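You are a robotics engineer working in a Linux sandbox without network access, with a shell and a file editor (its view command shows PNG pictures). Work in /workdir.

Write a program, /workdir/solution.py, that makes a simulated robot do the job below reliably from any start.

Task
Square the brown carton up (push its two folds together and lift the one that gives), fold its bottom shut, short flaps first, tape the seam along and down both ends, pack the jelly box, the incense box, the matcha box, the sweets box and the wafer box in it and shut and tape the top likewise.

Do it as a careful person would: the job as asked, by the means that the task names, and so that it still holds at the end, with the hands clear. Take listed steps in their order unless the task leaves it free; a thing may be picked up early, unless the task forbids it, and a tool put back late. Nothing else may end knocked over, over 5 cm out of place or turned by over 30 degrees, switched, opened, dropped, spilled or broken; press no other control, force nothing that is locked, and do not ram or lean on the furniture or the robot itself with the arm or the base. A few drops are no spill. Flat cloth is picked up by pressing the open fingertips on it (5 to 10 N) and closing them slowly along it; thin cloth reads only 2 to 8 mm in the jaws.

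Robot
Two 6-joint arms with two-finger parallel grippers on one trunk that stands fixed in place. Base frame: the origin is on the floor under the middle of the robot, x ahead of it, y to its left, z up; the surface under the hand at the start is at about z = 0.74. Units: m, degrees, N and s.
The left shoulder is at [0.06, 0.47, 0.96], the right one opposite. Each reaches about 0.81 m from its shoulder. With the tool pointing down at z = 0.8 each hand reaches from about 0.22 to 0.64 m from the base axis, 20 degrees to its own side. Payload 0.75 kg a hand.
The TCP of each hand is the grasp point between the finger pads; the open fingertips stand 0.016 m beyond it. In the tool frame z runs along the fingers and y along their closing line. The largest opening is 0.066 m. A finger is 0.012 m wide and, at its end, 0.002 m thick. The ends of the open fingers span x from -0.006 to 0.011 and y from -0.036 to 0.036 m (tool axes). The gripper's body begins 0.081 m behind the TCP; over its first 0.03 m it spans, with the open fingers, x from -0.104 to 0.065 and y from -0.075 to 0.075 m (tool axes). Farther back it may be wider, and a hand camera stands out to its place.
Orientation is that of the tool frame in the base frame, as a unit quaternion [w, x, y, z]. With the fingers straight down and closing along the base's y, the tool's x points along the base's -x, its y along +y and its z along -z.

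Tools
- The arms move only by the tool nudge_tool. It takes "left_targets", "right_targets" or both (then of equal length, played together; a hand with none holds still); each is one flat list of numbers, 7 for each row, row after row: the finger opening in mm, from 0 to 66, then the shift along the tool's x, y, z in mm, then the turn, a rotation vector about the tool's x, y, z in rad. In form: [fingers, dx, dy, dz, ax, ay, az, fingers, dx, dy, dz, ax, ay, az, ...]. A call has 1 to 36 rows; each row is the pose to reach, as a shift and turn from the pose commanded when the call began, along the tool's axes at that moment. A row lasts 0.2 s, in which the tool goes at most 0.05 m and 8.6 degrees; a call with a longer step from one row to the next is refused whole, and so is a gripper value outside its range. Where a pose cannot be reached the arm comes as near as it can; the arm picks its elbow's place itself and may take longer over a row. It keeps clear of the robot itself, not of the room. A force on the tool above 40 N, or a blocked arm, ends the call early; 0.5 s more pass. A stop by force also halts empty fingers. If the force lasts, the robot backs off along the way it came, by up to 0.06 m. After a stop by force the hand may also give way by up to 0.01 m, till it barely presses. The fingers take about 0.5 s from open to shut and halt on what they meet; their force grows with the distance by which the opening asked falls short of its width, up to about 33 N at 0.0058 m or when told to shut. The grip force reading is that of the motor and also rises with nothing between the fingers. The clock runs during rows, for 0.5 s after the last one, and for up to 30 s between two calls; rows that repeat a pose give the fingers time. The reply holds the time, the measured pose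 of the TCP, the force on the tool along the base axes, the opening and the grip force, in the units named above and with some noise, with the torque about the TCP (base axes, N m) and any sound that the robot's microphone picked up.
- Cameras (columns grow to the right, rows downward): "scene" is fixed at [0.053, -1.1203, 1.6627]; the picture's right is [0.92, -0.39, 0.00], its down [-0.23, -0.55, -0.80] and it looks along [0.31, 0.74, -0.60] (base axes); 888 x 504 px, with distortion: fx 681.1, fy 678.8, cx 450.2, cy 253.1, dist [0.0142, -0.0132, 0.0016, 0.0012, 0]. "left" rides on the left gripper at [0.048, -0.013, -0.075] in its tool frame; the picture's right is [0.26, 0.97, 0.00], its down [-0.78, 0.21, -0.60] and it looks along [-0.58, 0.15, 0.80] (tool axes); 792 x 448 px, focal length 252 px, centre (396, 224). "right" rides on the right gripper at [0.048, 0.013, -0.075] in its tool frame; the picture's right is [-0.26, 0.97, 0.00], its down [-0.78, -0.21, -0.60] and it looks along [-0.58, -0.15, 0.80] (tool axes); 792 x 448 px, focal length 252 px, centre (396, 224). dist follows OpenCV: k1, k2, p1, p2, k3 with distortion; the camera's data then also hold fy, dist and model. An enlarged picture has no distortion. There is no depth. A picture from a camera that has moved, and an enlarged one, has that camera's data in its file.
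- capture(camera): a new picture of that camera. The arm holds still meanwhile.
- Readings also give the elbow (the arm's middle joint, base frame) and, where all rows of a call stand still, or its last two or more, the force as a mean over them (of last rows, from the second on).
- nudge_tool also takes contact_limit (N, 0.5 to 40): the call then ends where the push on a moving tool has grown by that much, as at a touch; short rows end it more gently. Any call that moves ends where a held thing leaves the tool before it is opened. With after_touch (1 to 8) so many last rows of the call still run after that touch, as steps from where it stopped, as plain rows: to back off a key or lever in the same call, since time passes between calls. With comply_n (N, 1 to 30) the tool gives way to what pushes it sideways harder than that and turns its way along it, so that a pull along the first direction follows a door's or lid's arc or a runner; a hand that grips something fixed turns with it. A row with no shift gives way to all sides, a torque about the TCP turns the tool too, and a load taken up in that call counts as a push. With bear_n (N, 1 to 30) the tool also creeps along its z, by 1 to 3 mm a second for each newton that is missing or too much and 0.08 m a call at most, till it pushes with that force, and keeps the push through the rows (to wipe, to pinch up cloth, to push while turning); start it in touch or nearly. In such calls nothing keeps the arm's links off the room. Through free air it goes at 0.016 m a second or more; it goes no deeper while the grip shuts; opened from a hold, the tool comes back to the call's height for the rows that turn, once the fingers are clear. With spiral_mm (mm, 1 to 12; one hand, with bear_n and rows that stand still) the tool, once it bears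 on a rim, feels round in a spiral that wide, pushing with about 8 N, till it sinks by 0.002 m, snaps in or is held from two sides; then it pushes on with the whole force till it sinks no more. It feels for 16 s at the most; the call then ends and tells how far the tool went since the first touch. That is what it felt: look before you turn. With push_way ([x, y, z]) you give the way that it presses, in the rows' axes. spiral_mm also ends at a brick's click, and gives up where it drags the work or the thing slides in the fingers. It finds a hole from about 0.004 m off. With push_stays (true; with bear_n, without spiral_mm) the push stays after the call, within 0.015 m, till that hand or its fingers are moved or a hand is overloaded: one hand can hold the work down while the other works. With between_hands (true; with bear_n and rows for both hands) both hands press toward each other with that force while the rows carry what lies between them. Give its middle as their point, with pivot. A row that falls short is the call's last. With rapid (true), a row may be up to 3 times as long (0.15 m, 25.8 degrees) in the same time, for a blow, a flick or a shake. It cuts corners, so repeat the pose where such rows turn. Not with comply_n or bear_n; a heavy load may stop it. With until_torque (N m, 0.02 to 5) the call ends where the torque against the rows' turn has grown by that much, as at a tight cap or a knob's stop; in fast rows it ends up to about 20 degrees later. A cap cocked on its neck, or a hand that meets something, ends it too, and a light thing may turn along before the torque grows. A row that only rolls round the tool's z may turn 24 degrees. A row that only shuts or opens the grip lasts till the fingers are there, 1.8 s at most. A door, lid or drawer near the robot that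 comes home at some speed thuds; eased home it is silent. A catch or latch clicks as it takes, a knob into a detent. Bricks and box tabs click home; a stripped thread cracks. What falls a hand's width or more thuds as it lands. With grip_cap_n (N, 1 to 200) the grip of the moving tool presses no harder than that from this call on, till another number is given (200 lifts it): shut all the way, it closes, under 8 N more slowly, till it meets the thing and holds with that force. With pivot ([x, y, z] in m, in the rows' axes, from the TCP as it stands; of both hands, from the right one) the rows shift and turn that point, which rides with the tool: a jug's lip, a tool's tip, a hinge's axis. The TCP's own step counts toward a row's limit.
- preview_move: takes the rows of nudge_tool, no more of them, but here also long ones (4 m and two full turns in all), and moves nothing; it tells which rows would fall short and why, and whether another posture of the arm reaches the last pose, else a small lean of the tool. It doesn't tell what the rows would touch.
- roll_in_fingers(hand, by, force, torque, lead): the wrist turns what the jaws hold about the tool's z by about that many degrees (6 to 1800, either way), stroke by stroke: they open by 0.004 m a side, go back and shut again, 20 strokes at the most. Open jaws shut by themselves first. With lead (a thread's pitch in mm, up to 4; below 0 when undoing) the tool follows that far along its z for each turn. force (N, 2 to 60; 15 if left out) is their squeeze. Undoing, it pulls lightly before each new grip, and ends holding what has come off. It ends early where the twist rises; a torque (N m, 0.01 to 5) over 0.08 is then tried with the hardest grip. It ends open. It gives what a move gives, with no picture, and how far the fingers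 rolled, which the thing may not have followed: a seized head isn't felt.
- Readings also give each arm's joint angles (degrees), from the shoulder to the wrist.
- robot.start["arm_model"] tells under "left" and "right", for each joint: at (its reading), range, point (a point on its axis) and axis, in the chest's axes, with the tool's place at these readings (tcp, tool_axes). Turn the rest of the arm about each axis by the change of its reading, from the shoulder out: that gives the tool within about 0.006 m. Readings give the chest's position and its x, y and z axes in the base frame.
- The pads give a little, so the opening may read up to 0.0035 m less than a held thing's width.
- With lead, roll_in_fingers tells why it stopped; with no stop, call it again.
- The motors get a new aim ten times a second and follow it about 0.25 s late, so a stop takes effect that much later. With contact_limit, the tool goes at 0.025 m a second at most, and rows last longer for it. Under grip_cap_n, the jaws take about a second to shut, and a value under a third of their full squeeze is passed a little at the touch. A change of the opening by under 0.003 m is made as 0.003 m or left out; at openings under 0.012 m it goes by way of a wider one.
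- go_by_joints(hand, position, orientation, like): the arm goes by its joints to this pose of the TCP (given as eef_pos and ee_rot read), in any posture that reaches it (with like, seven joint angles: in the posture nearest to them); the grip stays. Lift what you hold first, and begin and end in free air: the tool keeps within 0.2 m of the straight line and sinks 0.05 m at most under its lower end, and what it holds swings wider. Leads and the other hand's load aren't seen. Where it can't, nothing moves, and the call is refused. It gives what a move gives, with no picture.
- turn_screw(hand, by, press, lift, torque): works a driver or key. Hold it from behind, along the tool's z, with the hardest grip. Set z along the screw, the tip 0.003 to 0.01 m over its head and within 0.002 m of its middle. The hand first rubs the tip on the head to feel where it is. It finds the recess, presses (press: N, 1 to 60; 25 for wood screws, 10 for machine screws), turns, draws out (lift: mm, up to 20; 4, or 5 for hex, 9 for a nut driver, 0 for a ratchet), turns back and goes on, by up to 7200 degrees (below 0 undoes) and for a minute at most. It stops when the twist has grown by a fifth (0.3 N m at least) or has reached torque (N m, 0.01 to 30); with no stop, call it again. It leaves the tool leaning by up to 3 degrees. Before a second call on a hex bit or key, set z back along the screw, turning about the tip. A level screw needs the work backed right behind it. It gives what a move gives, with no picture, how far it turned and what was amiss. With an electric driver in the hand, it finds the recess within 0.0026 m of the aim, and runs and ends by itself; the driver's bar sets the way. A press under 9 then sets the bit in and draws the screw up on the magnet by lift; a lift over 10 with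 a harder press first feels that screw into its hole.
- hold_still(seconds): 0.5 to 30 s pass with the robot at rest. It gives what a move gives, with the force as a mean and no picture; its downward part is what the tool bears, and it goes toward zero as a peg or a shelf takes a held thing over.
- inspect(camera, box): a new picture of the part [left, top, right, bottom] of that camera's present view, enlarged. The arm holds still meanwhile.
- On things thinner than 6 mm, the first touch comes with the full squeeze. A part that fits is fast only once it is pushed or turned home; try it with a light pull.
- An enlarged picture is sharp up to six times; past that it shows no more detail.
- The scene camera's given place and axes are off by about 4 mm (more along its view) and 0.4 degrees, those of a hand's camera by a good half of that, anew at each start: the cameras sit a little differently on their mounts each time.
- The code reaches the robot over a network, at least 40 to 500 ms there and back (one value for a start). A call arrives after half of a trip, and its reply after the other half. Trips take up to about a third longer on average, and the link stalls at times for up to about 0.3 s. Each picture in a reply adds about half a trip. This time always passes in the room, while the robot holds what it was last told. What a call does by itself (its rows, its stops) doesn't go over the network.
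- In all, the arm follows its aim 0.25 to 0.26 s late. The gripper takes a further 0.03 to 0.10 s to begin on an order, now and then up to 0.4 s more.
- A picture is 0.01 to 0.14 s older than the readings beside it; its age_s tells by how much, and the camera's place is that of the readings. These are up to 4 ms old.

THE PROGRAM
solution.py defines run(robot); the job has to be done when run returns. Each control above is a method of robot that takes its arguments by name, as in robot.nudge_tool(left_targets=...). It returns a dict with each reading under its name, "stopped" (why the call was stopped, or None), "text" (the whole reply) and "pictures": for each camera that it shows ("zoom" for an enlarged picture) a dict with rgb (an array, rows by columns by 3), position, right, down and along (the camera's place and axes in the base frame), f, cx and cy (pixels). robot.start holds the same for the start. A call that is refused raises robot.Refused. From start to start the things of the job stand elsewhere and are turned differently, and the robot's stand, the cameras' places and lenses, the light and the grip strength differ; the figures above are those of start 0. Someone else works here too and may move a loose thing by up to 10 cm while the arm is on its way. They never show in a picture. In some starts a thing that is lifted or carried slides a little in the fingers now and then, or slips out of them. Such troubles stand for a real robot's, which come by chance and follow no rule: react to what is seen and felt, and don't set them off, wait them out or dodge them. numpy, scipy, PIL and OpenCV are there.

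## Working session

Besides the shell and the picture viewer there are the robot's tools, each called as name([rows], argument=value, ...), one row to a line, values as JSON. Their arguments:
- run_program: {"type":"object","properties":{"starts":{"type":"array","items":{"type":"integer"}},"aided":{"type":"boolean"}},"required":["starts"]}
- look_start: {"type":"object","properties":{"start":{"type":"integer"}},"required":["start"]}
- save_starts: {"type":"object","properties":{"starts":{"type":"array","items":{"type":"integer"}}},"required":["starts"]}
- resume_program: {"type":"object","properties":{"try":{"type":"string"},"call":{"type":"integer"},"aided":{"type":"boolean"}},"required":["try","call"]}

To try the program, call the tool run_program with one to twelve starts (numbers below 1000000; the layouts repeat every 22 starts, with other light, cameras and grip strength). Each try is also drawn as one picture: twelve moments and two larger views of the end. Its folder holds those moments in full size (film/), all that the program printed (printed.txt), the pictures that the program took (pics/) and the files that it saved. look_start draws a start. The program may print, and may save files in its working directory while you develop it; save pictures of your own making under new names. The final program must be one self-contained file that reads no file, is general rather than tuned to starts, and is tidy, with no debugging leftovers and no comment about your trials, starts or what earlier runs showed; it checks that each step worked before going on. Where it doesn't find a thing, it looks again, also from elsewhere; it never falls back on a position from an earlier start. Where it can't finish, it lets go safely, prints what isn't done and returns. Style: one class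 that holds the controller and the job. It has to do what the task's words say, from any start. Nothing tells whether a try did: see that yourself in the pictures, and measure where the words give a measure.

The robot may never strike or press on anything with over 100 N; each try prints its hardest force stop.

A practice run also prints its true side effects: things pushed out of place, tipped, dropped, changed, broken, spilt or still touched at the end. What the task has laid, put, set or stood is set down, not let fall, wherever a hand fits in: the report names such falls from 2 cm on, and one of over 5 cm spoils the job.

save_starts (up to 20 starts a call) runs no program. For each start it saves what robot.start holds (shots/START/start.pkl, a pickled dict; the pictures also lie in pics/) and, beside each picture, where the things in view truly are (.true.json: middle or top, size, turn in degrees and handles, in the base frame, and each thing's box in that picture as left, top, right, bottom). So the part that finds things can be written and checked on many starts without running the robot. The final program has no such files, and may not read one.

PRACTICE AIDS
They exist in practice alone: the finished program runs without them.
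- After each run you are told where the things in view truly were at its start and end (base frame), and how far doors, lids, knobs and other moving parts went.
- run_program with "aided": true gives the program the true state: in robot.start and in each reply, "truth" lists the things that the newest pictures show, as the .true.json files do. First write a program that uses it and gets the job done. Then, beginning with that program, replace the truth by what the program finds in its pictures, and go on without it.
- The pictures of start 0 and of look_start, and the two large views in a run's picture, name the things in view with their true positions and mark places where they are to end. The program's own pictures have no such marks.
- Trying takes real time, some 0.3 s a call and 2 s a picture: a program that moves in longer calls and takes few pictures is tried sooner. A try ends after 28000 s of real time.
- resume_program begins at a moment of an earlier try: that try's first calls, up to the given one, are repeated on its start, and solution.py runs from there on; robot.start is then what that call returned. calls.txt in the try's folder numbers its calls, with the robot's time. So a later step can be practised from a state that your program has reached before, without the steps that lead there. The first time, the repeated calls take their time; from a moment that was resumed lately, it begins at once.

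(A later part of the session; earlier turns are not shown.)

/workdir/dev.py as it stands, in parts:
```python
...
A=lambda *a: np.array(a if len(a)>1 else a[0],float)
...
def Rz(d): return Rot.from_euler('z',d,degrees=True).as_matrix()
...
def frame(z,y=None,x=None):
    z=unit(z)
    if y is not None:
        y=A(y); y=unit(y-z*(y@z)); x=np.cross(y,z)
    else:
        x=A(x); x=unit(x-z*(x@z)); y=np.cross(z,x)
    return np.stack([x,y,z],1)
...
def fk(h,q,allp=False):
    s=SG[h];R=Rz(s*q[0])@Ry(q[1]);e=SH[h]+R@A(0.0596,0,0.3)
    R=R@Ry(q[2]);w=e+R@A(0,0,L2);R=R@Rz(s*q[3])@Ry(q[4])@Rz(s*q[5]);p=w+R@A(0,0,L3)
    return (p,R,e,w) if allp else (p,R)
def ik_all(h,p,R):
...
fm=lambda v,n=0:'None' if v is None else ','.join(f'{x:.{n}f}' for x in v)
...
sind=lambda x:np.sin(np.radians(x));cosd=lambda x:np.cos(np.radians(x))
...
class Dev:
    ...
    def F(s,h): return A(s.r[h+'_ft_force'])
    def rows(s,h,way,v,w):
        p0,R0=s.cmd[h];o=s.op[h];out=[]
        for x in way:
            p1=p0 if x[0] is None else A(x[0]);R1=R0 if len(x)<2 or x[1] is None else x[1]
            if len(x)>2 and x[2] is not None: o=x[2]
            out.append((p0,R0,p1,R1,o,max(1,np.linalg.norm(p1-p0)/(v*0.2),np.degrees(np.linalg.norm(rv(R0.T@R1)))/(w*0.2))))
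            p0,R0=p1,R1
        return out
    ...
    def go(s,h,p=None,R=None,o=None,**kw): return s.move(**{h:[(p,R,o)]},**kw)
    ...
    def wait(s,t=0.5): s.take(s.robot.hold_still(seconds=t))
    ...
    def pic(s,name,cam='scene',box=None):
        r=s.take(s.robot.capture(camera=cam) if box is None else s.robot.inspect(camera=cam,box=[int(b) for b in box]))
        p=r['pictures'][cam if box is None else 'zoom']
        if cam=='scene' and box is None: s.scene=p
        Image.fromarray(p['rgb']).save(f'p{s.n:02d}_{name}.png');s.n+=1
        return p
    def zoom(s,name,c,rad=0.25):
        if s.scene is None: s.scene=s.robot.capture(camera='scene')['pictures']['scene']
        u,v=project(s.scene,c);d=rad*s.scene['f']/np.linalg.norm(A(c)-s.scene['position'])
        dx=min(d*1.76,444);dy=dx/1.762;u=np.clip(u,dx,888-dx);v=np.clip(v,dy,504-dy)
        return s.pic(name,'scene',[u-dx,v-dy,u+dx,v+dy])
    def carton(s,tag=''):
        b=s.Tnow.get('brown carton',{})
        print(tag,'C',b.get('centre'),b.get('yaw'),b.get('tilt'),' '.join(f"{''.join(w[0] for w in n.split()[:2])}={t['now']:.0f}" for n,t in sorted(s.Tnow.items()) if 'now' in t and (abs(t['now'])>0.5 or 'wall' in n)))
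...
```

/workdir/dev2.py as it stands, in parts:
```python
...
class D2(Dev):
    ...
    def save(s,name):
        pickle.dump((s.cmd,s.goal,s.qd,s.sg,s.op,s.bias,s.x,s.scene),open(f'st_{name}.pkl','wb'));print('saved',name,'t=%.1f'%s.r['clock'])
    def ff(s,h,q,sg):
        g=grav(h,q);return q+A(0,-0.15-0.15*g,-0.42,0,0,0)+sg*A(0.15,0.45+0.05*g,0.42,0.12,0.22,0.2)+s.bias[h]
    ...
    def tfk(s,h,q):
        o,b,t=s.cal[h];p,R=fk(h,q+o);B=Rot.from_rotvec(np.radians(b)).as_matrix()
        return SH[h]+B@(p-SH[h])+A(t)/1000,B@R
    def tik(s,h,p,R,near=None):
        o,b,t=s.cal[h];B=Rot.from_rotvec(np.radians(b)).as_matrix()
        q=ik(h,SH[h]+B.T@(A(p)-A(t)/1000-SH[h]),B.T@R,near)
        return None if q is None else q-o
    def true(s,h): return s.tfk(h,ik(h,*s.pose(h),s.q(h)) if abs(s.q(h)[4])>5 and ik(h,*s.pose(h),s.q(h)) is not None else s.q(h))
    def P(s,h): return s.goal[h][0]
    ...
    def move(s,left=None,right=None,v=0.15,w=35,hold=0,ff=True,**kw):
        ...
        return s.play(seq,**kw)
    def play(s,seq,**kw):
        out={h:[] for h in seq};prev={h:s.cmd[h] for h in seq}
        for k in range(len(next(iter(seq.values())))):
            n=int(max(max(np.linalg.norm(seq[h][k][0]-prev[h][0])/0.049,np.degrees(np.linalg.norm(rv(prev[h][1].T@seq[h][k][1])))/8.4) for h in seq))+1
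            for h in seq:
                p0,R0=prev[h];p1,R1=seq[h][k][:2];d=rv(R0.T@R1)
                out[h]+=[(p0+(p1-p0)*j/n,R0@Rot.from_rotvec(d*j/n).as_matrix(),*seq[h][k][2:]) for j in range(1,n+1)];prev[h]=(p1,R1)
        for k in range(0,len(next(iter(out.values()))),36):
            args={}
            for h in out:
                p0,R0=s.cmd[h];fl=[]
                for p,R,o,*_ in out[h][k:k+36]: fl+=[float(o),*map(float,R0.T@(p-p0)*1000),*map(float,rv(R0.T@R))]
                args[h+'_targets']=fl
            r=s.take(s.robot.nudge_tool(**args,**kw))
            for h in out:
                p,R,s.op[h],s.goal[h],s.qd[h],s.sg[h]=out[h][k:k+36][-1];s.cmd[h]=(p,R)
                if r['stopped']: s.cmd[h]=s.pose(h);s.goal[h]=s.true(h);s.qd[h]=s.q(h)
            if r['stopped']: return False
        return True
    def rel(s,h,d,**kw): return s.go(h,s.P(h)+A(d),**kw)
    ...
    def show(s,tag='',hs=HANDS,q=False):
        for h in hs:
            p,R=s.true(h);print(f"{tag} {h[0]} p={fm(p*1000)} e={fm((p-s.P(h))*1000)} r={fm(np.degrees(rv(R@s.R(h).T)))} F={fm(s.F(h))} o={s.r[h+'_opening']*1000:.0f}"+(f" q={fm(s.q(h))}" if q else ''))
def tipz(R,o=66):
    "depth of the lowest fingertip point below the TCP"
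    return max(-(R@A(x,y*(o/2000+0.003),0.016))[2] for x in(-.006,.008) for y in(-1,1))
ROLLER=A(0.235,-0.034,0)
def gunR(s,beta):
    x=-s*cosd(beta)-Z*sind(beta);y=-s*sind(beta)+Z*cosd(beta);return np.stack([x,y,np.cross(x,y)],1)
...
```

run_program(starts=[8], aided=true)

```text
start 8: the program ran to its end; ended at 76 s after 37 calls; force stops 0; side effects: none; picture: runs/013_start8/film.png
truly, at the start (base frame, m): brown carton middle [0.426, -0.128, 0.742], turned -98.0 degrees; jelly box middle [0.347, 0.07, 0.756], turned -83.0 degrees; brown carton inside top [0.382, -0.122, 0.818], turned -98.0 degrees; incense box middle [0.429, 0.1, 0.754], turned -92.0 degrees; matcha box middle [0.618, 0.038, 0.759], turned 87.0 degrees; sweets box middle [0.495, 0.241, 0.756], turned -131.0 degrees; wafer box middle [0.618, 0.15, 0.758], turned 24.0 degrees; brown carton left bottom flap middle [0.347, -0.081, 0.748], turned to 0.0 degrees (shut 90.0, open 0.0); brown carton front bottom flap middle [0.338, -0.116, 0.742], turned to 0.0 degrees (shut 90.0, open 0.0); brown carton left wall middle [0.431, -0.094, 0.748], turned to 2.0 degrees (shut 90.0, open 0.0); brown carton back bottom flap middle [0.316, -0.264, 0.751], turned to 0.0 degrees (shut 90.0, open 0.0); brown carton back wall middle [0.404, -0.277, 0.751], turned to 178.0 degrees (shut 90.0, open 0.0); brown carton right bottom flap middle [0.315, -0.299, 0.744], turned to -0.0 degrees (shut 90.0, open 0.0); brown carton left top flap middle [0.515, -0.106, 0.748], turned to 0.0 degrees (shut 90.0, open 0.0); brown carton front top flap middle [0.514, -0.141, 0.742], turned to 0.0 degrees (shut 90.0, open 0.0); brown carton right wall middle [0.399, -0.312, 0.744], turned to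 2.0 degrees (shut 90.0, open 0.0)
truly, at the end (base frame, m): brown carton middle [0.426, -0.128, 0.742], turned -98.0 degrees; jelly box middle [0.347, 0.07, 0.756], turned -83.0 degrees; brown carton inside top [0.382, -0.122, 0.818], turned -98.0 degrees; incense box middle [0.429, 0.1, 0.754], turned -92.0 degrees; matcha box middle [0.618, 0.038, 0.759], turned 87.0 degrees; sweets box middle [0.495, 0.241, 0.756], turned -131.0 degrees; wafer box middle [0.618, 0.15, 0.758], turned 24.0 degrees; red tape gun middle [0.486, -0.536, 0.769], turned 5.0 degrees; brown carton right top flap middle [0.483, -0.324, 0.744], turned to -0.0 degrees (shut 90.0, open 0.0); brown carton right wall middle [0.399, -0.312, 0.744], turned to 2.0 degrees (shut 90.0, open 0.0); brown carton back top flap middle [0.492, -0.289, 0.751], turned to 0.0 degrees (shut 90.0, open 0.0); brown carton back wall middle [0.404, -0.277, 0.751], turned to 178.0 degrees (shut 90.0, open 0.0); brown carton right bottom flap middle [0.315, -0.299, 0.744], turned to -0.0 degrees (shut 90.0, open 0.0); brown carton back bottom flap middle [0.316, -0.264, 0.751], turned to 0.0 degrees (shut 90.0, open 0.0)
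truly, parts that move: brown carton left bottom flap turns from 90 (shut) to 0 (open) degrees: 0 at the start, 0 to 0 on the way, 0 at the end; brown carton front bottom flap turns from 90 (shut) to 0 (open) degrees: 0 at the start, 0 to 0 on the way, 0 at the end; brown carton left wall turns from 90 (shut) to 0 (open) degrees: 2 at the start, 2 to 2 on the way, 2 at the end; brown carton back bottom flap turns from 90 (shut) to 0 (open) degrees: 0 at the start, 0 to 0 on the way, 0 at the end; brown carton back wall turns from 90 (shut) to 0 (open) degrees: 178 at the start, 178 to 178 on the way, 178 at the end; brown carton right bottom flap turns from 90 (shut) to 0 (open) degrees: -0 at the start, -0 to -0 on the way, -0 at the end; brown carton left top flap turns from 90 (shut) to 0 (open) degrees: 0 at the start, 0 to 0 on the way, 0 at the end; brown carton front top flap turns from 90 (shut) to 0 (open) degrees: 0 at the start, 0 to 0 on the way, 0 at the end
inl r p=401,-560,768 e=2,-2,1 r=-0,-0,-0 F=-3,-0,9 o=66 q=-34,39,149,-33,-69,-4
grip gun H 1,-1,-5 c -42,18,77 6.0 0 M [0.02, -0.24, -0.07] gf 28.5 []
lift gun H -3,-0,-4 c -19,16,89 5.0 19 M [-0.13, -0.14, -0.03] gf 29.0 []
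5s gun H -3,-1,-3 c -18,17,89 5.0 20 M [-0.16, -0.04, -0.08] gf 29.3 []
lift r p=397,-558,843 e=-2,-0,-4 r=-0,1,-0 F=2,-2,-13 o=22
saved inl t=24.3
deep r p=451,-554,763 e=1,0,2 r=0,-0,0 F=1,-2,5 o=66 q=-14,30,109,4,40,-17
grip gun H 55,-2,-7 c -37,16,-7 5.0 0 M [0.15, 0.5, 0.06] gf 29.2 []
lift gun H 45,-2,-24 c -41,16,10 5.0 23 M [-0.13, -0.13, -0.02] gf 28.6 []
5s gun H 44,-2,-26 c -42,16,11 5.0 24 M [-0.22, 0.05, 0.01] gf 29.2 []
lift r p=449,-554,837 e=-1,0,-4 r=0,1,0 F=4,-1,-10 o=22
saved deep t=47.2
up r p=432,-558,766 e=2,0,1 r=0,-0,0 F=-6,4,8 o=66 q=-26,28,142,146,37,10
grip gun H -24,2,-28 c 41,-17,39 6.0 0 M [0.11, 0.38, 0.11] gf 28.8 []
lift gun H -20,1,-30 c 37,-16,44 6.0 8 M [0.04, 0.03, 0.1] gf 29.1 []
5s gun H -20,2,-30 c 38,-17,44 5.0 8 M [-0.03, 0.15, 0.05] gf 29.3 []
lift r p=428,-558,840 e=-3,-0,-5 r=-0,1,0 F=1,-1,-12 o=22
saved up t=69.9
```

```bash
cd /workdir; tail -12 runs/013_start8/calls.txt | cut -c1-150; ./vw 3 520
```

```text
26 53.0 s nudge_tool
27 55.7 s go_by_joints
28 58.1 s nudge_tool
29 59.8 s nudge_tool
30 61.5 s hold_still
31 61.7 s capture
32 64.2 s nudge_tool
33 69.9 s hold_still
34 70.2 s capture
35 72.8 s nudge_tool
36 74.5 s nudge_tool
37 76.0 s nudge_tool
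/workdir/runs/013_start8 6
```

View /workdir/v/a.png

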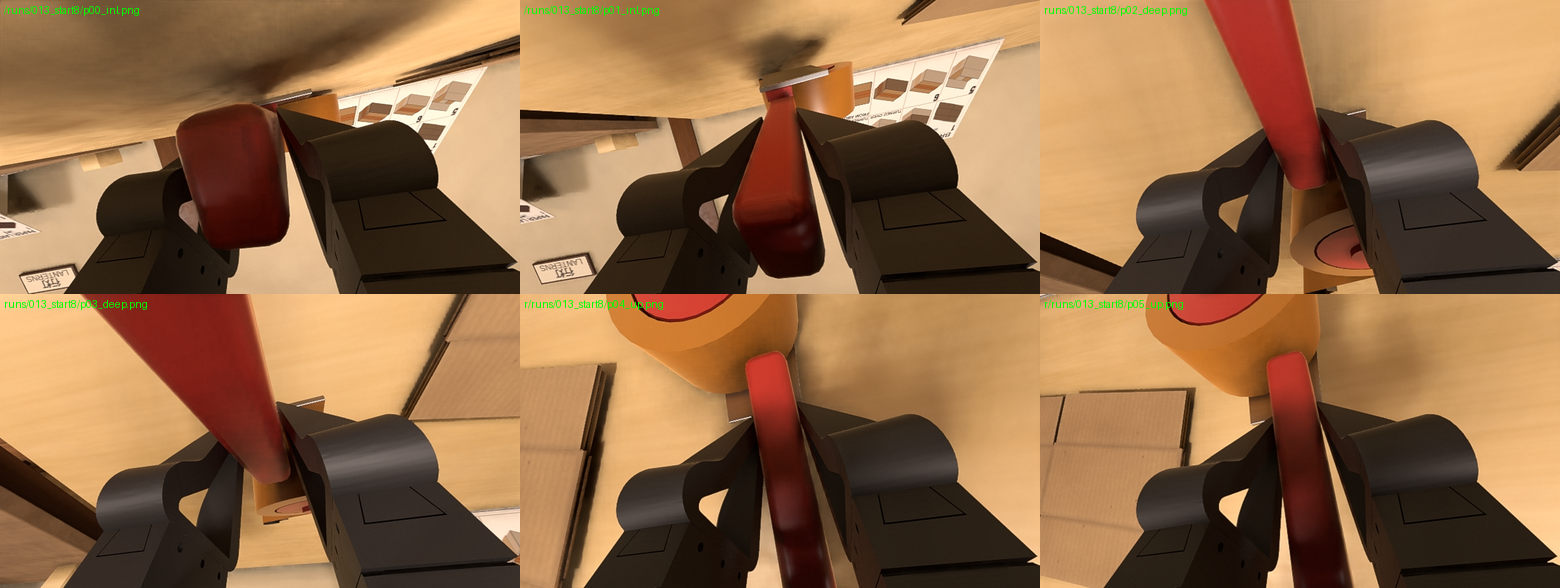

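```bash
cd /workdir
cat >> dev2.py <<'E'
def gunrel(d,h='right'):
    "gun frame in the tool frame, from the truth"
    g=d.Tnow.get('red tape gun')
    if not g: return None
    p,R=d.true(h);H=R.T@(A(g['handles'][0])-p);c=R.T@(A(g['centre'])-p);v=c-H
    sy=np.sign(v[1]);th=np.degrees(np.arctan2(v[0],v[2]));a=np.degrees(np.arcsin(abs(v[1])/np.linalg.norm(v)))-10
    gx=A(sind(th),0,cosd(th));gy=A(0,sy,0);G=np.stack([gx,gy,np.cross(gx,gy)],1)@Rz(a)
    return H,G,th,a
def gshow(d,tag=''):
    x=gunrel(d);p,R=d.true('right')
    if x is None: print(tag,'gun unseen');return
    H,G,th,a=x;print(tag,'roller',fm((p+R@(H+G@ROLLER))*1000),f'th={th:.0f} a={a:.1f} H',fm(H*1000),'e',fm((p-d.P('right'))*1000),'F',fm(d.F('right')),[(n,d.Tnow[n]) for n in d.Tnow if n.split()[-1] not in('box','flap','wall','gun','inside','carton')])
E
cat > solution.py <<'E'
import sys;sys.path.insert(0,'/workdir')
from dev2 import *
def run(robot):
    d=D2(robot,state='013:up')
    d.wait();H,G,th,a=gunrel(d);G=G@Rz(-a)
    s=A(-1,0,0)
    def T(p,beta):
        R=gunR(s,beta)@G.T;return (p-R@(H+G@ROLLER),R)
    RL=frame([0.3,-0.5,-1],x=[-1,-0.5,0]);pl=A(0.43,-0.07,0.749+tipz(RL,0))
    d.move(left=[(pl+0.1*Z,RL,0),(pl+0.02*Z,)]);d.go('left',pl-0.003*Z,v=0.03);d.show('hold',['left'])
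    p0=A(0.50,-0.27,0.7525+0.012)
    d.rel('right',0.1*Z);d.move(right=[T(p0+0.1*Z,60)],w=20);gshow(d,'up');d.show('',['right'],1)
    d.move(right=[T(p0+0.02*Z,60)]);gshow(d,'near');d.save('near')
    for z in (0.008,0.0,-0.008,-0.016):
        d.move(right=[T(p0+z*Z,60)],v=0.03);gshow(d,z)
    d.zoom('press',p0,0.1);d.save('press')
    for k in (0.02,0.05,0.1,0.15):
        d.move(right=[T(p0-0.016*Z+s*k,60)],v=0.04);gshow(d,k)
    d.carton();d.zoom('drag',p0+0.08*s,0.12);d.pic('drag','left');d.save('drag')
    d.move(right=[T(p0+0.03*Z+s*0.17,60)],v=0.04);gshow(d,'off');d.carton()
    d.zoom('off',p0+0.08*s,0.12)
E
```

```text
(no output)
```

resume_program(try="013_start8", call=34, aided=true)

```text
start 8: the program crashed; ended at 79 s after 4 calls; force stops 0; side effects: gift carton left is still touched; gift gun is still touched; picture: runs/014_start8/film.png
truly, at the start (base frame, m): brown carton middle [0.426, -0.128, 0.742], turned -98.0 degrees; jelly box middle [0.347, 0.07, 0.756], turned -83.0 degrees; brown carton inside top [0.382, -0.122, 0.818], turned -98.0 degrees; incense box middle [0.429, 0.1, 0.754], turned -92.0 degrees; matcha box middle [0.618, 0.038, 0.759], turned 87.0 degrees; sweets box middle [0.495, 0.241, 0.756], turned -131.0 degrees; wafer box middle [0.618, 0.15, 0.758], turned 24.0 degrees; brown carton left bottom flap middle [0.347, -0.081, 0.748], turned to 0.0 degrees (shut 90.0, open 0.0); brown carton front bottom flap middle [0.338, -0.116, 0.742], turned to 0.0 degrees (shut 90.0, open 0.0); brown carton left wall middle [0.431, -0.094, 0.748], turned to 2.0 degrees (shut 90.0, open 0.0); brown carton back bottom flap middle [0.316, -0.264, 0.751], turned to 0.0 degrees (shut 90.0, open 0.0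); brown carton back wall middle [0.404, -0.277, 0.751], turned to 178.0 degrees (shut 90.0, open 0.0); brown carton right bottom flap middle [0.315, -0.299, 0.744], turned to -0.0 degrees (shut 90.0, open 0.0); brown carton left top flap middle [0.515, -0.106, 0.748], turned to 0.0 degrees (shut 90.0, open 0.0); brown carton front top flap middle [0.514, -0.141, 0.742], turned to 0.0 degrees (shut 90.0, open 0.0); brown carton right wall middle [0.399, -0.312, 0.744], turned to 2.0 degrees (shut 90.0, open 0.0)
truly, at the end (base frame, m): brown carton middle [0.427, -0.13, 0.742], turned -99.0 degrees; jelly box middle [0.347, 0.07, 0.756], turned -83.0 degrees; brown carton inside top [0.383, -0.123, 0.818], turned -99.0 degrees; incense box middle [0.429, 0.1, 0.754], turned -92.0 degrees; matcha box middle [0.618, 0.038, 0.759], turned 87.0 degrees; sweets box middle [0.495, 0.241, 0.756], turned -131.0 degrees; wafer box middle [0.618, 0.15, 0.758], turned 24.0 degrees; brown carton left wall middle [0.432, -0.095, 0.748], turned to 2.0 degrees (shut 90.0, open 0.0); brown carton left bottom flap middle [0.348, -0.082, 0.748], turned to 0.0 degrees (shut 90.0, open 0.0); red tape gun middle [0.485, -0.539, 0.932], turned 5.0 degrees; brown carton left top flap middle [0.516, -0.108, 0.748], turned to 0.0 degrees (shut 90.0, open 0.0); brown carton front bottom flap middle [0.339, -0.117, 0.742], turned to 0.0 degrees (shut 90.0, open 0.0); brown carton front top flap middle [0.515, -0.143, 0.742], turned to 0.0 degrees (shut 90.0, open 0.0); brown carton back wall middle [0.405, -0.278, 0.751], turned to 178.0 degrees (shut 90.0, open 0.0); brown carton back bottom flap middle [0.317, -0.265, 0.751], turned to 0.0 degrees (shut 90.0, open 0.0); brown carton back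 top flap middle [0.492, -0.291, 0.751], turned to 0.0 degrees (shut 90.0, open 0.0)
truly, parts that move: brown carton left bottom flap turns from 90 (shut) to 0 (open) degrees: 0 at the start, 0 to 0 on the way, 0 at the end; brown carton front bottom flap turns from 90 (shut) to 0 (open) degrees: 0 at the start, 0 to 0 on the way, 0 at the end; brown carton left wall turns from 90 (shut) to 0 (open) degrees: 2 at the start, 2 to 2 on the way, 2 at the end; brown carton back bottom flap turns from 90 (shut) to 0 (open) degrees: 0 at the start, 0 to 0 on the way, 0 at the end; brown carton back wall turns from 90 (shut) to 0 (open) degrees: 178 at the start, 178 to 178 on the way, 178 at the end; brown carton right bottom flap turns from 90 (shut) to 0 (open) degrees: -0 at the start, -0 to -0 on the way, -0 at the end; brown carton left top flap turns from 90 (shut) to 0 (open) degrees: 0 at the start, 0 to 0 on the way, 0 at the end; brown carton front top flap turns from 90 (shut) to 0 (open) degrees: 0 at the start, 0 to 0 on the way, 0 at the end
hold l p=430,-71,766 e=0,-1,4 r=-0,-0,0 F=-12,17,6 o=0
Traceback (most recent call last):
  File "solution.py", line 12, in run
    d.rel('right',0.1*Z);d.move(right=[T(p0+0.1*Z,60)],w=20);gshow(d,'up');d.show('',['right'],1)
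                         ~~~~~~^^^^^^^^^^^^^^^^^^^^^^^^^^^^^
  File "/workdir/dev2.py", line 54, in move
    assert q1 is not None and np.abs(q1-q).max()<75,f'unreachable {h} {g[0]} {q} {q1} {ik_all(h,*g)}'
           ^^^^^^^^^^^^^^^^^^^^^^^^^^^^^^^^^^^^^^^^
AssertionError: unreachable right [ 0.4311 -0.461   0.9814] [-10.5365 -13.6524 129.4464  32.4385  33.5984 171.8422] [  -8.9344  -13.7019  128.3216 -148.7415  -36.2088   -2.0441] [array([ -6.6106, -13.4696, 127.6239,  26.3896,  35.5453, 179.4125]), array([  -6.6106,  -13.4696,  127.6239, -153.6104,  -35.5453,   -0.5875])]
```

```bash
cd /workdir; cat > t.py <<'E'
from dev2 import *
th=38;gx=A(sind(th),0,cosd(th));gy=A(0,-1,0);G=np.stack([gx,gy,np.cross(gx,gy)],1);H=A(-.02,.002,-.03)
for sd,p in((A(-1,0,0),A(.5,-.27,.77)),(A(-1,0,0),A(.33,-.27,.77))):
  for beta in(40,60,90,120):
    R=gunR(sd,beta)@G.T;P=p-R@(H+G@ROLLER);print(beta,fm(P*1000),[fm(q) for q in ik_all('right',P,R)])
E
python3 t.py
```

```text
40 371,-267,926 ['23,-7,149,134,28,148', '23,-7,149,-46,-28,-32']
60 432,-267,960 ['15,-1,125,61,34,-131', '15,-1,125,-119,-34,49']
90 536,-267,969 ['10,28,76,39,73,-91', '10,28,76,-141,-73,89']
120 631,-267,924 []
40 201,-267,926 ['76,-37,171,-109,27,65', '76,-37,171,71,-27,-115']
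60 262,-267,960 ['33,-33,153,48,24,-106', '33,-33,153,-132,-24,74']
90 366,-267,969 ['15,-2,119,43,60,-97', '15,-2,119,-137,-60,83']
120 461,-267,924 ['9,32,81,42,89,-79', '9,32,81,-138,-89,101']
```

```bash
cd /workdir; python3 - <<'E'
s=open('dev2.py').read()
s=s.replace("    def play(s,seq,**kw):","""    def jmove(s,h,p,R,near=None,step=5,**kw):
        q0=s.qd[h];q1=s.tik(h,p,R,q0 if near is None else near);assert q1 is not None,'unreachable'
        n=int(np.abs(q1-q0).max()/step)+1;sg=s.sg[h];seq=[]
        for k in range(1,n+1):
            q=q0+(q1-q0)*k/n;sg=np.clip(sg+(q1-q0)/n/0.15,-1,1);seq.append((*fk(h,s.ff(h,q,sg)),s.op[h],s.tfk(h,q),q,sg))
        return s.play({h:seq},**kw)
    def play(s,seq,**kw):""")
open('dev2.py','w').write(s)
s=open('solution.py').read()
s=s.replace("d.move(right=[T(p0+0.1*Z,60)],w=20)","d.jmove('right',*T(p0+0.1*Z,60),near=A(0,0,0,61,34,-131))").replace("pl-0.003*Z","pl-0.0*Z")
open('solution.py','w').write(s)
E
```

```text
(no output)
```

resume_program(try="013_start8", call=34, aided=true)

```text
start 8: the program ran to its end; ended at 106 s after 20 calls; force stops 0; side effects: gift carton left is still touched; gift gun is still touched; picture: runs/015_start8/film.png
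truly, at the start (base frame, m): brown carton middle [0.426, -0.128, 0.742], turned -98.0 degrees; jelly box middle [0.347, 0.07, 0.756], turned -83.0 degrees; brown carton inside top [0.382, -0.122, 0.818], turned -98.0 degrees; incense box middle [0.429, 0.1, 0.754], turned -92.0 degrees; matcha box middle [0.618, 0.038, 0.759], turned 87.0 degrees; sweets box middle [0.495, 0.241, 0.756], turned -131.0 degrees; wafer box middle [0.618, 0.15, 0.758], turned 24.0 degrees; brown carton left bottom flap middle [0.347, -0.081, 0.748], turned to 0.0 degrees (shut 90.0, open 0.0); brown carton front bottom flap middle [0.338, -0.116, 0.742], turned to 0.0 degrees (shut 90.0, open 0.0); brown carton left wall middle [0.431, -0.094, 0.748], turned to 2.0 degrees (shut 90.0, open 0.0); brown carton back bottom flap middle [0.316, -0.264, 0.751], turned to 0.0 degrees (shut 90.0, open 0.0); brown carton back wall middle [0.404, -0.277, 0.751], turned to 178.0 degrees (shut 90.0, open 0.0); brown carton right bottom flap middle [0.315, -0.299, 0.744], turned to -0.0 degrees (shut 90.0, open 0.0); brown carton left top flap middle [0.515, -0.106, 0.748], turned to 0.0 degrees (shut 90.0, open 0.0); brown carton front top flap middle [0.514, -0.141, 0.742], turned to 0.0 degrees (shut 90.0, open 0.0); brown carton right wall middle [0.399, -0.312, 0.744], turned to 2.0 degrees (shut 90.0, open 0.0)
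truly, at the end (base frame, m): brown carton middle [0.426, -0.129, 0.742], turned -98.0 degrees; jelly box middle [0.347, 0.07, 0.756], turned -83.0 degrees; brown carton inside top [0.382, -0.122, 0.818], turned -98.0 degrees; incense box middle [0.429, 0.1, 0.754], turned -92.0 degrees; matcha box middle [0.618, 0.038, 0.759], turned 87.0 degrees; sweets box middle [0.495, 0.241, 0.756], turned -131.0 degrees; wafer box middle [0.618, 0.15, 0.758], turned 24.0 degrees; brown carton left wall middle [0.431, -0.094, 0.748], turned to 2.0 degrees (shut 90.0, open 0.0); brown carton left bottom flap middle [0.347, -0.082, 0.748], turned to 0.0 degrees (shut 90.0, open 0.0); red tape gun middle [0.303, -0.276, 0.934], turned -2.0 degrees; brown carton left top flap middle [0.515, -0.106, 0.748], turned to 0.0 degrees (shut 90.0, open 0.0); brown carton front bottom flap middle [0.338, -0.116, 0.742], turned to 0.0 degrees (shut 90.0, open 0.0); brown carton front top flap middle [0.514, -0.142, 0.742], turned to 0.0 degrees (shut 90.0, open 0.0); brown carton back wall middle [0.404, -0.277, 0.751], turned to 178.0 degrees (shut 90.0, open 0.0); brown carton back bottom flap middle [0.316, -0.264, 0.751], turned to 0.0 degrees (shut 90.0, open 0.0); brown carton back top flap middle [0.492, -0.29, 0.751], turned to 0.5 degrees (shut 90.0, open 0.0)
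truly, parts that move: brown carton left bottom flap turns from 90 (shut) to 0 (open) degrees: 0 at the start, 0 to 0 on the way, 0 at the end; brown carton front bottom flap turns from 90 (shut) to 0 (open) degrees: 0 at the start, 0 to 0 on the way, 0 at the end; brown carton left wall turns from 90 (shut) to 0 (open) degrees: 2 at the start, 2 to 2 on the way, 2 at the end; brown carton back bottom flap turns from 90 (shut) to 0 (open) degrees: 0 at the start, 0 to 0 on the way, 0 at the end; brown carton back wall turns from 90 (shut) to 0 (open) degrees: 178 at the start, 178 to 178 on the way, 178 at the end; brown carton right bottom flap turns from 90 (shut) to 0 (open) degrees: -0 at the start, -0 to -0 on the way, -0 at the end; brown carton left top flap turns from 90 (shut) to 0 (open) degrees: 0 at the start, 0 to 0 on the way, 0 at the end; brown carton front top flap turns from 90 (shut) to 0 (open) degrees: 0 at the start, 0 to 0 on the way, 0 at the end
hold l p=429,-70,766 e=-1,-0,1 r=0,0,-0 F=-9,13,5 o=0
up roller 497,-279,852 th=38 a=0.5 H -14,2,-31 e -1,-1,-8 F -1,-1,-12 []
 r p=430,-268,1046 e=-1,-1,-8 r=-0,1,-1 F=-1,-1,-12 o=22 q=14,-9,115,46,46,-106
near roller 500,-277,779 th=38 a=0.6 H -14,2,-31 e -2,0,-2 F 2,-1,2 []
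saved near t=89.8
0.008 roller 501,-277,768 th=38 a=1.0 H -14,2,-31 e -1,0,-2 F 2,-1,3 []
0.0 roller 506,-277,765 th=38 a=1.1 H -15,2,-31 e -0,0,2 F 2,-1,6 []
-0.008 roller 512,-276,764 th=38 a=1.0 H -14,2,-30 e 2,1,8 F 2,-1,10 []
-0.016 roller 519,-273,763 th=38 a=1.8 H -15,3,-31 e 4,2,12 F 1,-1,12 []
saved press t=94.2
0.02 roller 505,-275,765 th=37 a=3.2 H -15,4,-31 e 5,0,10 F 11,1,5 []
0.05 roller 477,-275,765 th=38 a=3.8 H -15,4,-31 e 4,0,10 F 9,1,3 []
0.1 roller 428,-275,765 th=38 a=4.0 H -15,4,-31 e 5,0,10 F 10,1,5 []
0.15 roller 379,-274,765 th=38 a=4.1 H -15,5,-31 e 5,1,9 F 10,2,6 []
 C [0.426, -0.129, 0.742] -98.0 0 bw=178 lw=2
saved drag t=101.9
off roller 330,-280,785 th=38 a=1.0 H -15,2,-30 e -2,-2,-6 F 1,2,-13 []
 C [0.426, -0.129, 0.742] -98.0 0 bw=178 lw=2
```

```bash
cd /workdir; ./vw 2 800
```

```text
/workdir/runs/015_start8 4
```

View /workdir/v/a.png

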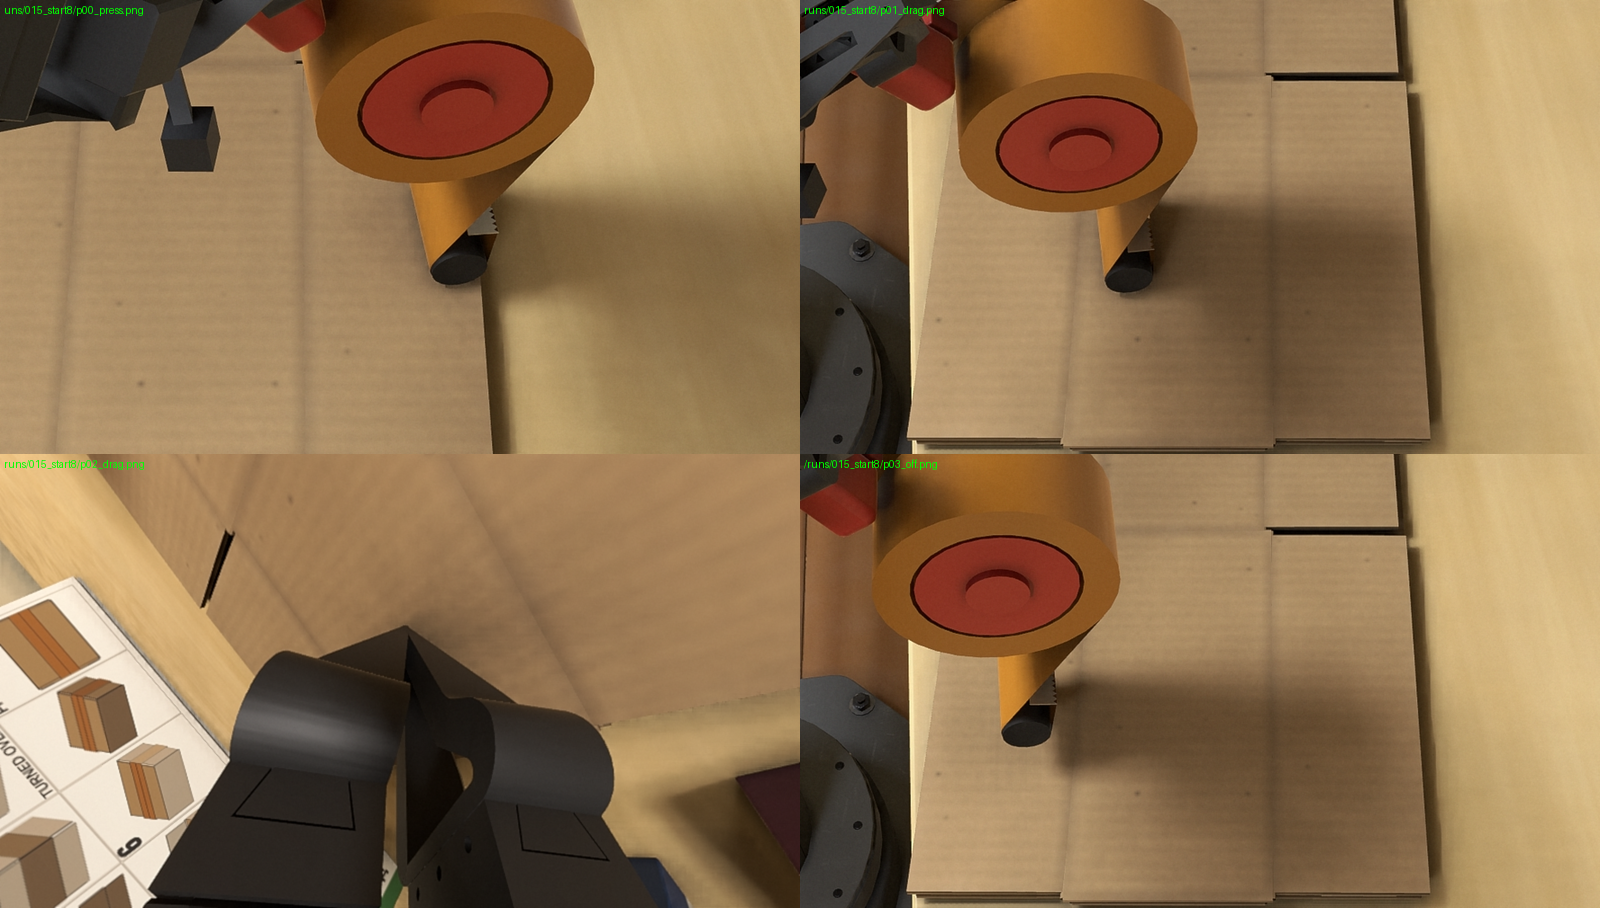

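```bash
cd /workdir; grep -n "89\.[0-9] s\|90\.[0-9] s" runs/015_start8/calls.txt; head -3 runs/015_start8/calls.txt
cat > solution.py <<'E'
import sys;sys.path.insert(0,'/workdir')
from dev2 import *
def run(robot):
    d=D2(robot,state='015:near')
    d.wait();H,G,th,a=gunrel(d);G=G@Rz(-a)
    s=A(-1,0,0)
    def T(p,beta):
        R=gunR(s,beta)@G.T;return (p-R@(H+G@ROLLER),R)
    p0=A(0.335,-0.25,0.7525+0.012)
    d.move(right=[T(p0+0.03*Z,60)])
    for b,dz in((100,0.012),(125,0.012),(140,0.012)):
        d.move(right=[T(p0+0.03*Z,b)],w=20);d.move(right=[T(p0-dz*Z,b)],v=0.03);d.wait(1);gshow(d,b)
        d.zoom('press',p0,0.08)
        d.move(right=[T(p0-dz*Z+0.03*s,b)],v=0.03);gshow(d,b)
        d.move(right=[T(p0+0.03*Z+0.04*s,b)],v=0.04);gshow(d,'off');d.zoom('off',p0,0.08)
    d.carton()
E
```

```text
41:41 89.8 s nudge_tool
42:42 90.9 s nudge_tool
1 0.8 s go_by_joints
2 1.8 s go_by_joints
3 3.7 s nudge_tool
```

resume_program(try="015_start8", call=41, aided=true)

```text
start 8: the program ran to its end; ended at 125 s after 23 calls; force stops 0; side effects: gift carton left is still touched; gift gun is still touched; picture: runs/016_start8/film.png
truly, at the start (base frame, m): brown carton middle [0.426, -0.128, 0.742], turned -98.0 degrees; jelly box middle [0.347, 0.07, 0.756], turned -83.0 degrees; brown carton inside top [0.382, -0.122, 0.818], turned -98.0 degrees; incense box middle [0.429, 0.1, 0.754], turned -92.0 degrees; matcha box middle [0.618, 0.038, 0.759], turned 87.0 degrees; sweets box middle [0.495, 0.241, 0.756], turned -131.0 degrees; wafer box middle [0.618, 0.15, 0.758], turned 24.0 degrees; brown carton left bottom flap middle [0.347, -0.081, 0.748], turned to 0.0 degrees (shut 90.0, open 0.0); brown carton front bottom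 flap middle [0.338, -0.116, 0.742], turned to 0.0 degrees (shut 90.0, open 0.0); brown carton left wall middle [0.431, -0.094, 0.748], turned to 2.0 degrees (shut 90.0, open 0.0); brown carton back bottom flap middle [0.316, -0.264, 0.751], turned to 0.0 degrees (shut 90.0, open 0.0); brown carton back wall middle [0.404, -0.277, 0.751], turned to 178.0 degrees (shut 90.0, open 0.0); brown carton right bottom flap middle [0.315, -0.299, 0.744], turned to -0.0 degrees (shut 90.0, open 0.0); brown carton left top flap middle [0.515, -0.106, 0.748], turned to 0.0 degrees (shut 90.0, open 0.0); brown carton front top flap middle [0.514, -0.141, 0.742], turned to 0.0 degrees (shut 90.0, open 0.0); brown carton right wall middle [0.399, -0.312, 0.744], turned to 2.0 degrees (shut 90.0, open 0.0)
truly, at the end (base frame, m): brown carton middle [0.426, -0.129, 0.742], turned -98.0 degrees; jelly box middle [0.347, 0.07, 0.756], turned -83.0 degrees; brown carton inside top [0.382, -0.123, 0.818], turned -98.0 degrees; incense box middle [0.429, 0.1, 0.754], turned -92.0 degrees; matcha box middle [0.618, 0.038, 0.759], turned 87.0 degrees; sweets box middle [0.495, 0.241, 0.756], turned -131.0 degrees; wafer box middle [0.618, 0.15, 0.758], turned 24.0 degrees; brown carton left wall middle [0.431, -0.094, 0.748], turned to 2.0 degrees (shut 90.0, open 0.0); red tape gun middle [0.441, -0.253, 0.838], turned -176.0 degrees; brown carton left bottom flap middle [0.347, -0.082, 0.748], turned to 0.0 degrees (shut 90.0, open 0.0); brown carton left top flap middle [0.515, -0.107, 0.748], turned to 0.0 degrees (shut 90.0, open 0.0); brown carton front bottom flap middle [0.338, -0.116, 0.742], turned to 0.0 degrees (shut 90.0, open 0.0); brown carton front top flap middle [0.514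, -0.142, 0.742], turned to 0.1 degrees (shut 90.0, open 0.0); brown carton back top flap middle [0.492, -0.29, 0.751], turned to 0.0 degrees (shut 90.0, open 0.0); brown carton back wall middle [0.404, -0.277, 0.751], turned to 178.0 degrees (shut 90.0, open 0.0); brown carton right top flap middle [0.483, -0.325, 0.744], turned to -0.0 degrees (shut 90.0, open 0.0)
truly, parts that move: brown carton left bottom flap turns from 90 (shut) to 0 (open) degrees: 0 at the start, 0 to 0 on the way, 0 at the end; brown carton front bottom flap turns from 90 (shut) to 0 (open) degrees: 0 at the start, 0 to 0 on the way, 0 at the end; brown carton left wall turns from 90 (shut) to 0 (open) degrees: 2 at the start, 2 to 2 on the way, 2 at the end; brown carton back bottom flap turns from 90 (shut) to 0 (open) degrees: 0 at the start, 0 to 0.6 on the way, 0.5 at the end; brown carton back wall turns from 90 (shut) to 0 (open) degrees: 178 at the start, 178 to 178 on the way, 178 at the end; brown carton right bottom flap turns from 90 (shut) to 0 (open) degrees: -0 at the start, -0 to -0 on the way, -0 at the end; brown carton left top flap turns from 90 (shut) to 0 (open) degrees: 0 at the start, 0 to 0 on the way, 0 at the end; brown carton front top flap turns from 90 (shut) to 0 (open) degrees: 0 at the start, 0 to 0.1 on the way, 0.1 at the end
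100 roller 327,-247,764 th=38 a=-3.1 H -15,-2,-30 e 2,1,7 F 3,1,14 []
100 roller 291,-247,764 th=38 a=-4.8 H -15,-4,-30 e 1,1,5 F 12,3,5 []
off roller 292,-254,787 th=37 a=-0.4 H -14,-1,-30 e -1,-2,-8 F -1,0,-13 []
125 roller 331,-252,764 th=38 a=-2.8 H -15,-2,-30 e 2,-2,5 F 5,-0,9 []
125 roller 297,-249,764 th=37 a=-4.1 H -14,-4,-30 e 2,-1,1 F 19,2,-1 []
off roller 296,-253,785 th=37 a=-0.3 H -14,-1,-30 e 1,-1,-8 F 18,3,-8 []
140 roller 340,-253,789 th=40 a=-3.0 H -17,-3,-30 e 6,-1,32 F -10,-3,26 []
140 roller 334,-256,772 th=42 a=1.8 H -18,1,-30 e 14,-1,38 F 23,-1,22 []
off roller 302,-260,782 th=40 a=1.5 H -18,0,-31 e 1,-1,-8 F 21,4,-9 []
 C [0.426, -0.129, 0.742] -98.0 0 bw=178 lw=2
```

```bash
cd /workdir; ./vw 3 560
```

```text
/workdir/runs/016_start8 6
```

View /workdir/v/a.png

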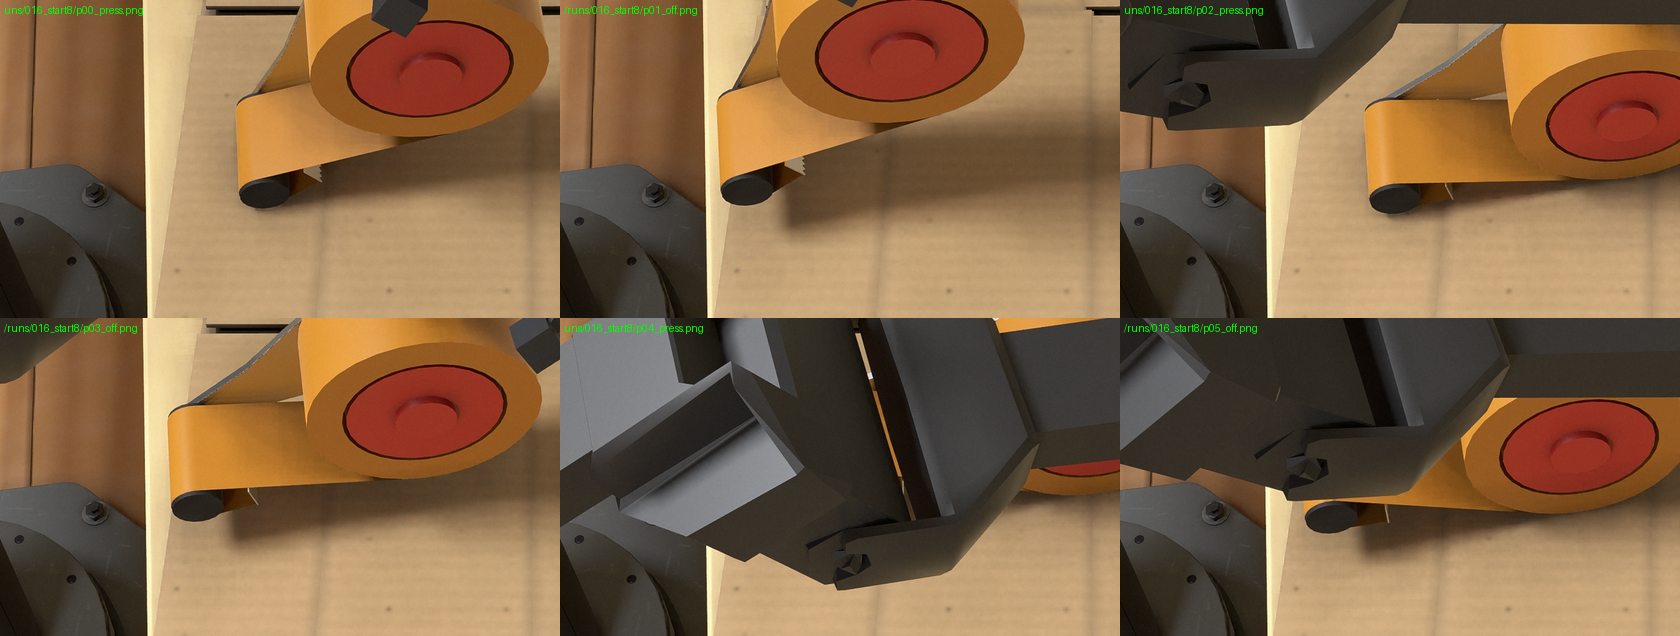

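```bash
cd /workdir
cat runs/010_start8/solution.py; cut -c1-160 runs/010_start8/printed.txt | tail -42; ls runs/010_start8; R=010 ./vw 3 560
```

```text
import sys;sys.path.insert(0,'/workdir')
from dev2 import *
def run(robot):
    d=D2(robot)
    c=A(0.426,-0.128,0.74);u=Rz(-98)@A(1,0,0);v=np.cross(Z,u)
    RL=frame(u*sind(35)-Z*cosd(35),v)
    RR=frame(-u*sind(25)-Z*cosd(25),-v)
    a=c-0.118*u+Z*tipz(RL)-u*0.012;b=c+0.28*u+Z*tipz(RR)+u*0.007
    d.move(left=[(a+0.15*Z,RL),(a+0.015*Z,RL)],right=[(b+0.15*Z,RR),(b+0.015*Z,RR)],hold=1)
    d.both(-0.017*Z,-0.011*Z,v=0.03);d.show('dn')
    d.rel('right',-0.025*u,v=0.03);d.show('in');d.carton()
    for k in range(3):
        d.rel('right',-0.005*u,v=0.03);d.show('in',['right']);d.carton()
    d.pic('push','right');d.pic('push','left');d.save('push')
    b0=d.P('right')
    for th in (5,10,20,30,45,60,75,90,100):
        d.go('right',b0+0.15*(u*(cosd(th)-1)+Z*sind(th)*(1 if th<25 else 0.9)),v=0.05);d.show(th,['right']);d.carton()
        if th in (20,60,100): d.zoom('arc',c+0.07*u+0.05*Z,0.2)
    d.both(-0.05*u+0.05*Z,0.1*u+0.05*Z,v=0.04)
    d.carton();d.wait(3);d.carton();d.zoom('end',c+0.07*u+0.05*Z,0.2)
dn l p=445,1,759 e=0,0,4 r=-0,-0,-0 F=-14,12,8 o=66
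dn r p=387,-412,763 e=1,-0,1 r=0,-0,0 F=-4,0,6 o=66
in l p=445,1,760 e=1,-0,4 r=-0,-0,-0 F=-12,11,7 o=66
in r p=392,-389,762 e=3,-1,0 r=-0,-0,-0 F=-9,-2,6 o=66
 C [0.426, -0.124, 0.742] -98.0 0 bw=178 lw=2 rw=2
in r p=392,-385,762 e=2,-2,0 r=-0,-0,-0 F=-9,-3,6 o=66
 C [0.427, -0.119, 0.742] -98.0 0 bw=178 lw=2 rw=2
in r p=394,-383,763 e=3,-5,1 r=-0,-1,-0 F=-9,-7,5 o=66
 C [0.428, -0.118, 0.742] -98.0 0 bw=178 lw=2 rw=2
in r p=395,-380,761 e=3,-8,-0 r=-1,-1,-0 F=-9,-11,5 o=66
 C [0.431, -0.116, 0.742] -98.0 0 bw=178 lw=2 rw=2
saved push t=12.4
5 r p=393,-379,772 e=1,-7,-3 r=-1,0,-0 F=-0,-8,-9 o=66
 C [0.432, -0.115, 0.744] -98.0 1 bw=178 lw=2 rw=2
10 r p=393,-377,784 e=1,-7,-3 r=-1,0,0 F=-4,-8,-8 o=66
 C [0.433, -0.114, 0.748] -97.0 3 bw=178 lw=2 rw=2
20 r p=395,-374,810 e=2,-11,-3 r=-1,-0,-0 F=-4,-12,-8 o=66
 C [0.434, -0.113, 0.755] -97.0 7 bw=178 lw=2 rw=2
30 r p=397,-368,827 e=2,-16,-3 r=-2,-1,0 F=-5,-19,-5 o=66
 C [0.438, -0.11, 0.76] -97.0 10 bw=178 lw=2 rw=2
45 r p=400,-335,857 e=2,-6,-0 r=-1,-1,-0 F=-3,-7,-5 o=66
 C [0.441, -0.11, 0.742] -97.0 0 bw=138 lw=42 rw=42
60 r p=406,-304,884 e=4,-6,5 r=-0,-1,-0 F=-5,-9,1 o=66
 C [0.442, -0.111, 0.742] -96.0 0 bw=122 lw=58 rw=58
75 r p=412,-264,902 e=5,-2,10 r=0,-2,0 F=-12,-10,10 o=66
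 C [0.442, -0.112, 0.742] -96.0 0 bw=105 lw=75 rw=75
90 r p=419,-238,907 e=7,-14,10 r=-1,-2,-0 F=-22,-26,15 o=66
 C [0.448, -0.11, 0.742] -97.0 0 bw=95 lb=1 lw=85 rw=85
   ! stopped in row 3 (right hand): the force on the tool passed its limit at 40 N (the readings are from after the stop); the commanded pose is now the measure
100 r p=423,-233,907 e=0,0,0 r=0,0,0 F=5,3,4 o=66
 C [0.451, -0.109, 0.742] -97.0 0 bw=94 lb=2 lw=86 rb=-1 rw=86
 C [0.454, -0.105, 0.742] -95.0 0 bw=148 lb=2 lw=32 rb=-1 rw=32
 C [0.454, -0.105, 0.742] -95.0 0 bw=148 lb=2 lw=32 rb=-1 rw=32
calls.txt
film
film.png
p00_push.png
p01_push.png
p02_arc.png
p03_arc.png
p04_arc.png
p05_end.png
pics
printed.txt
solution.py
st_push.pkl
/workdir/runs/010_start8 6
```

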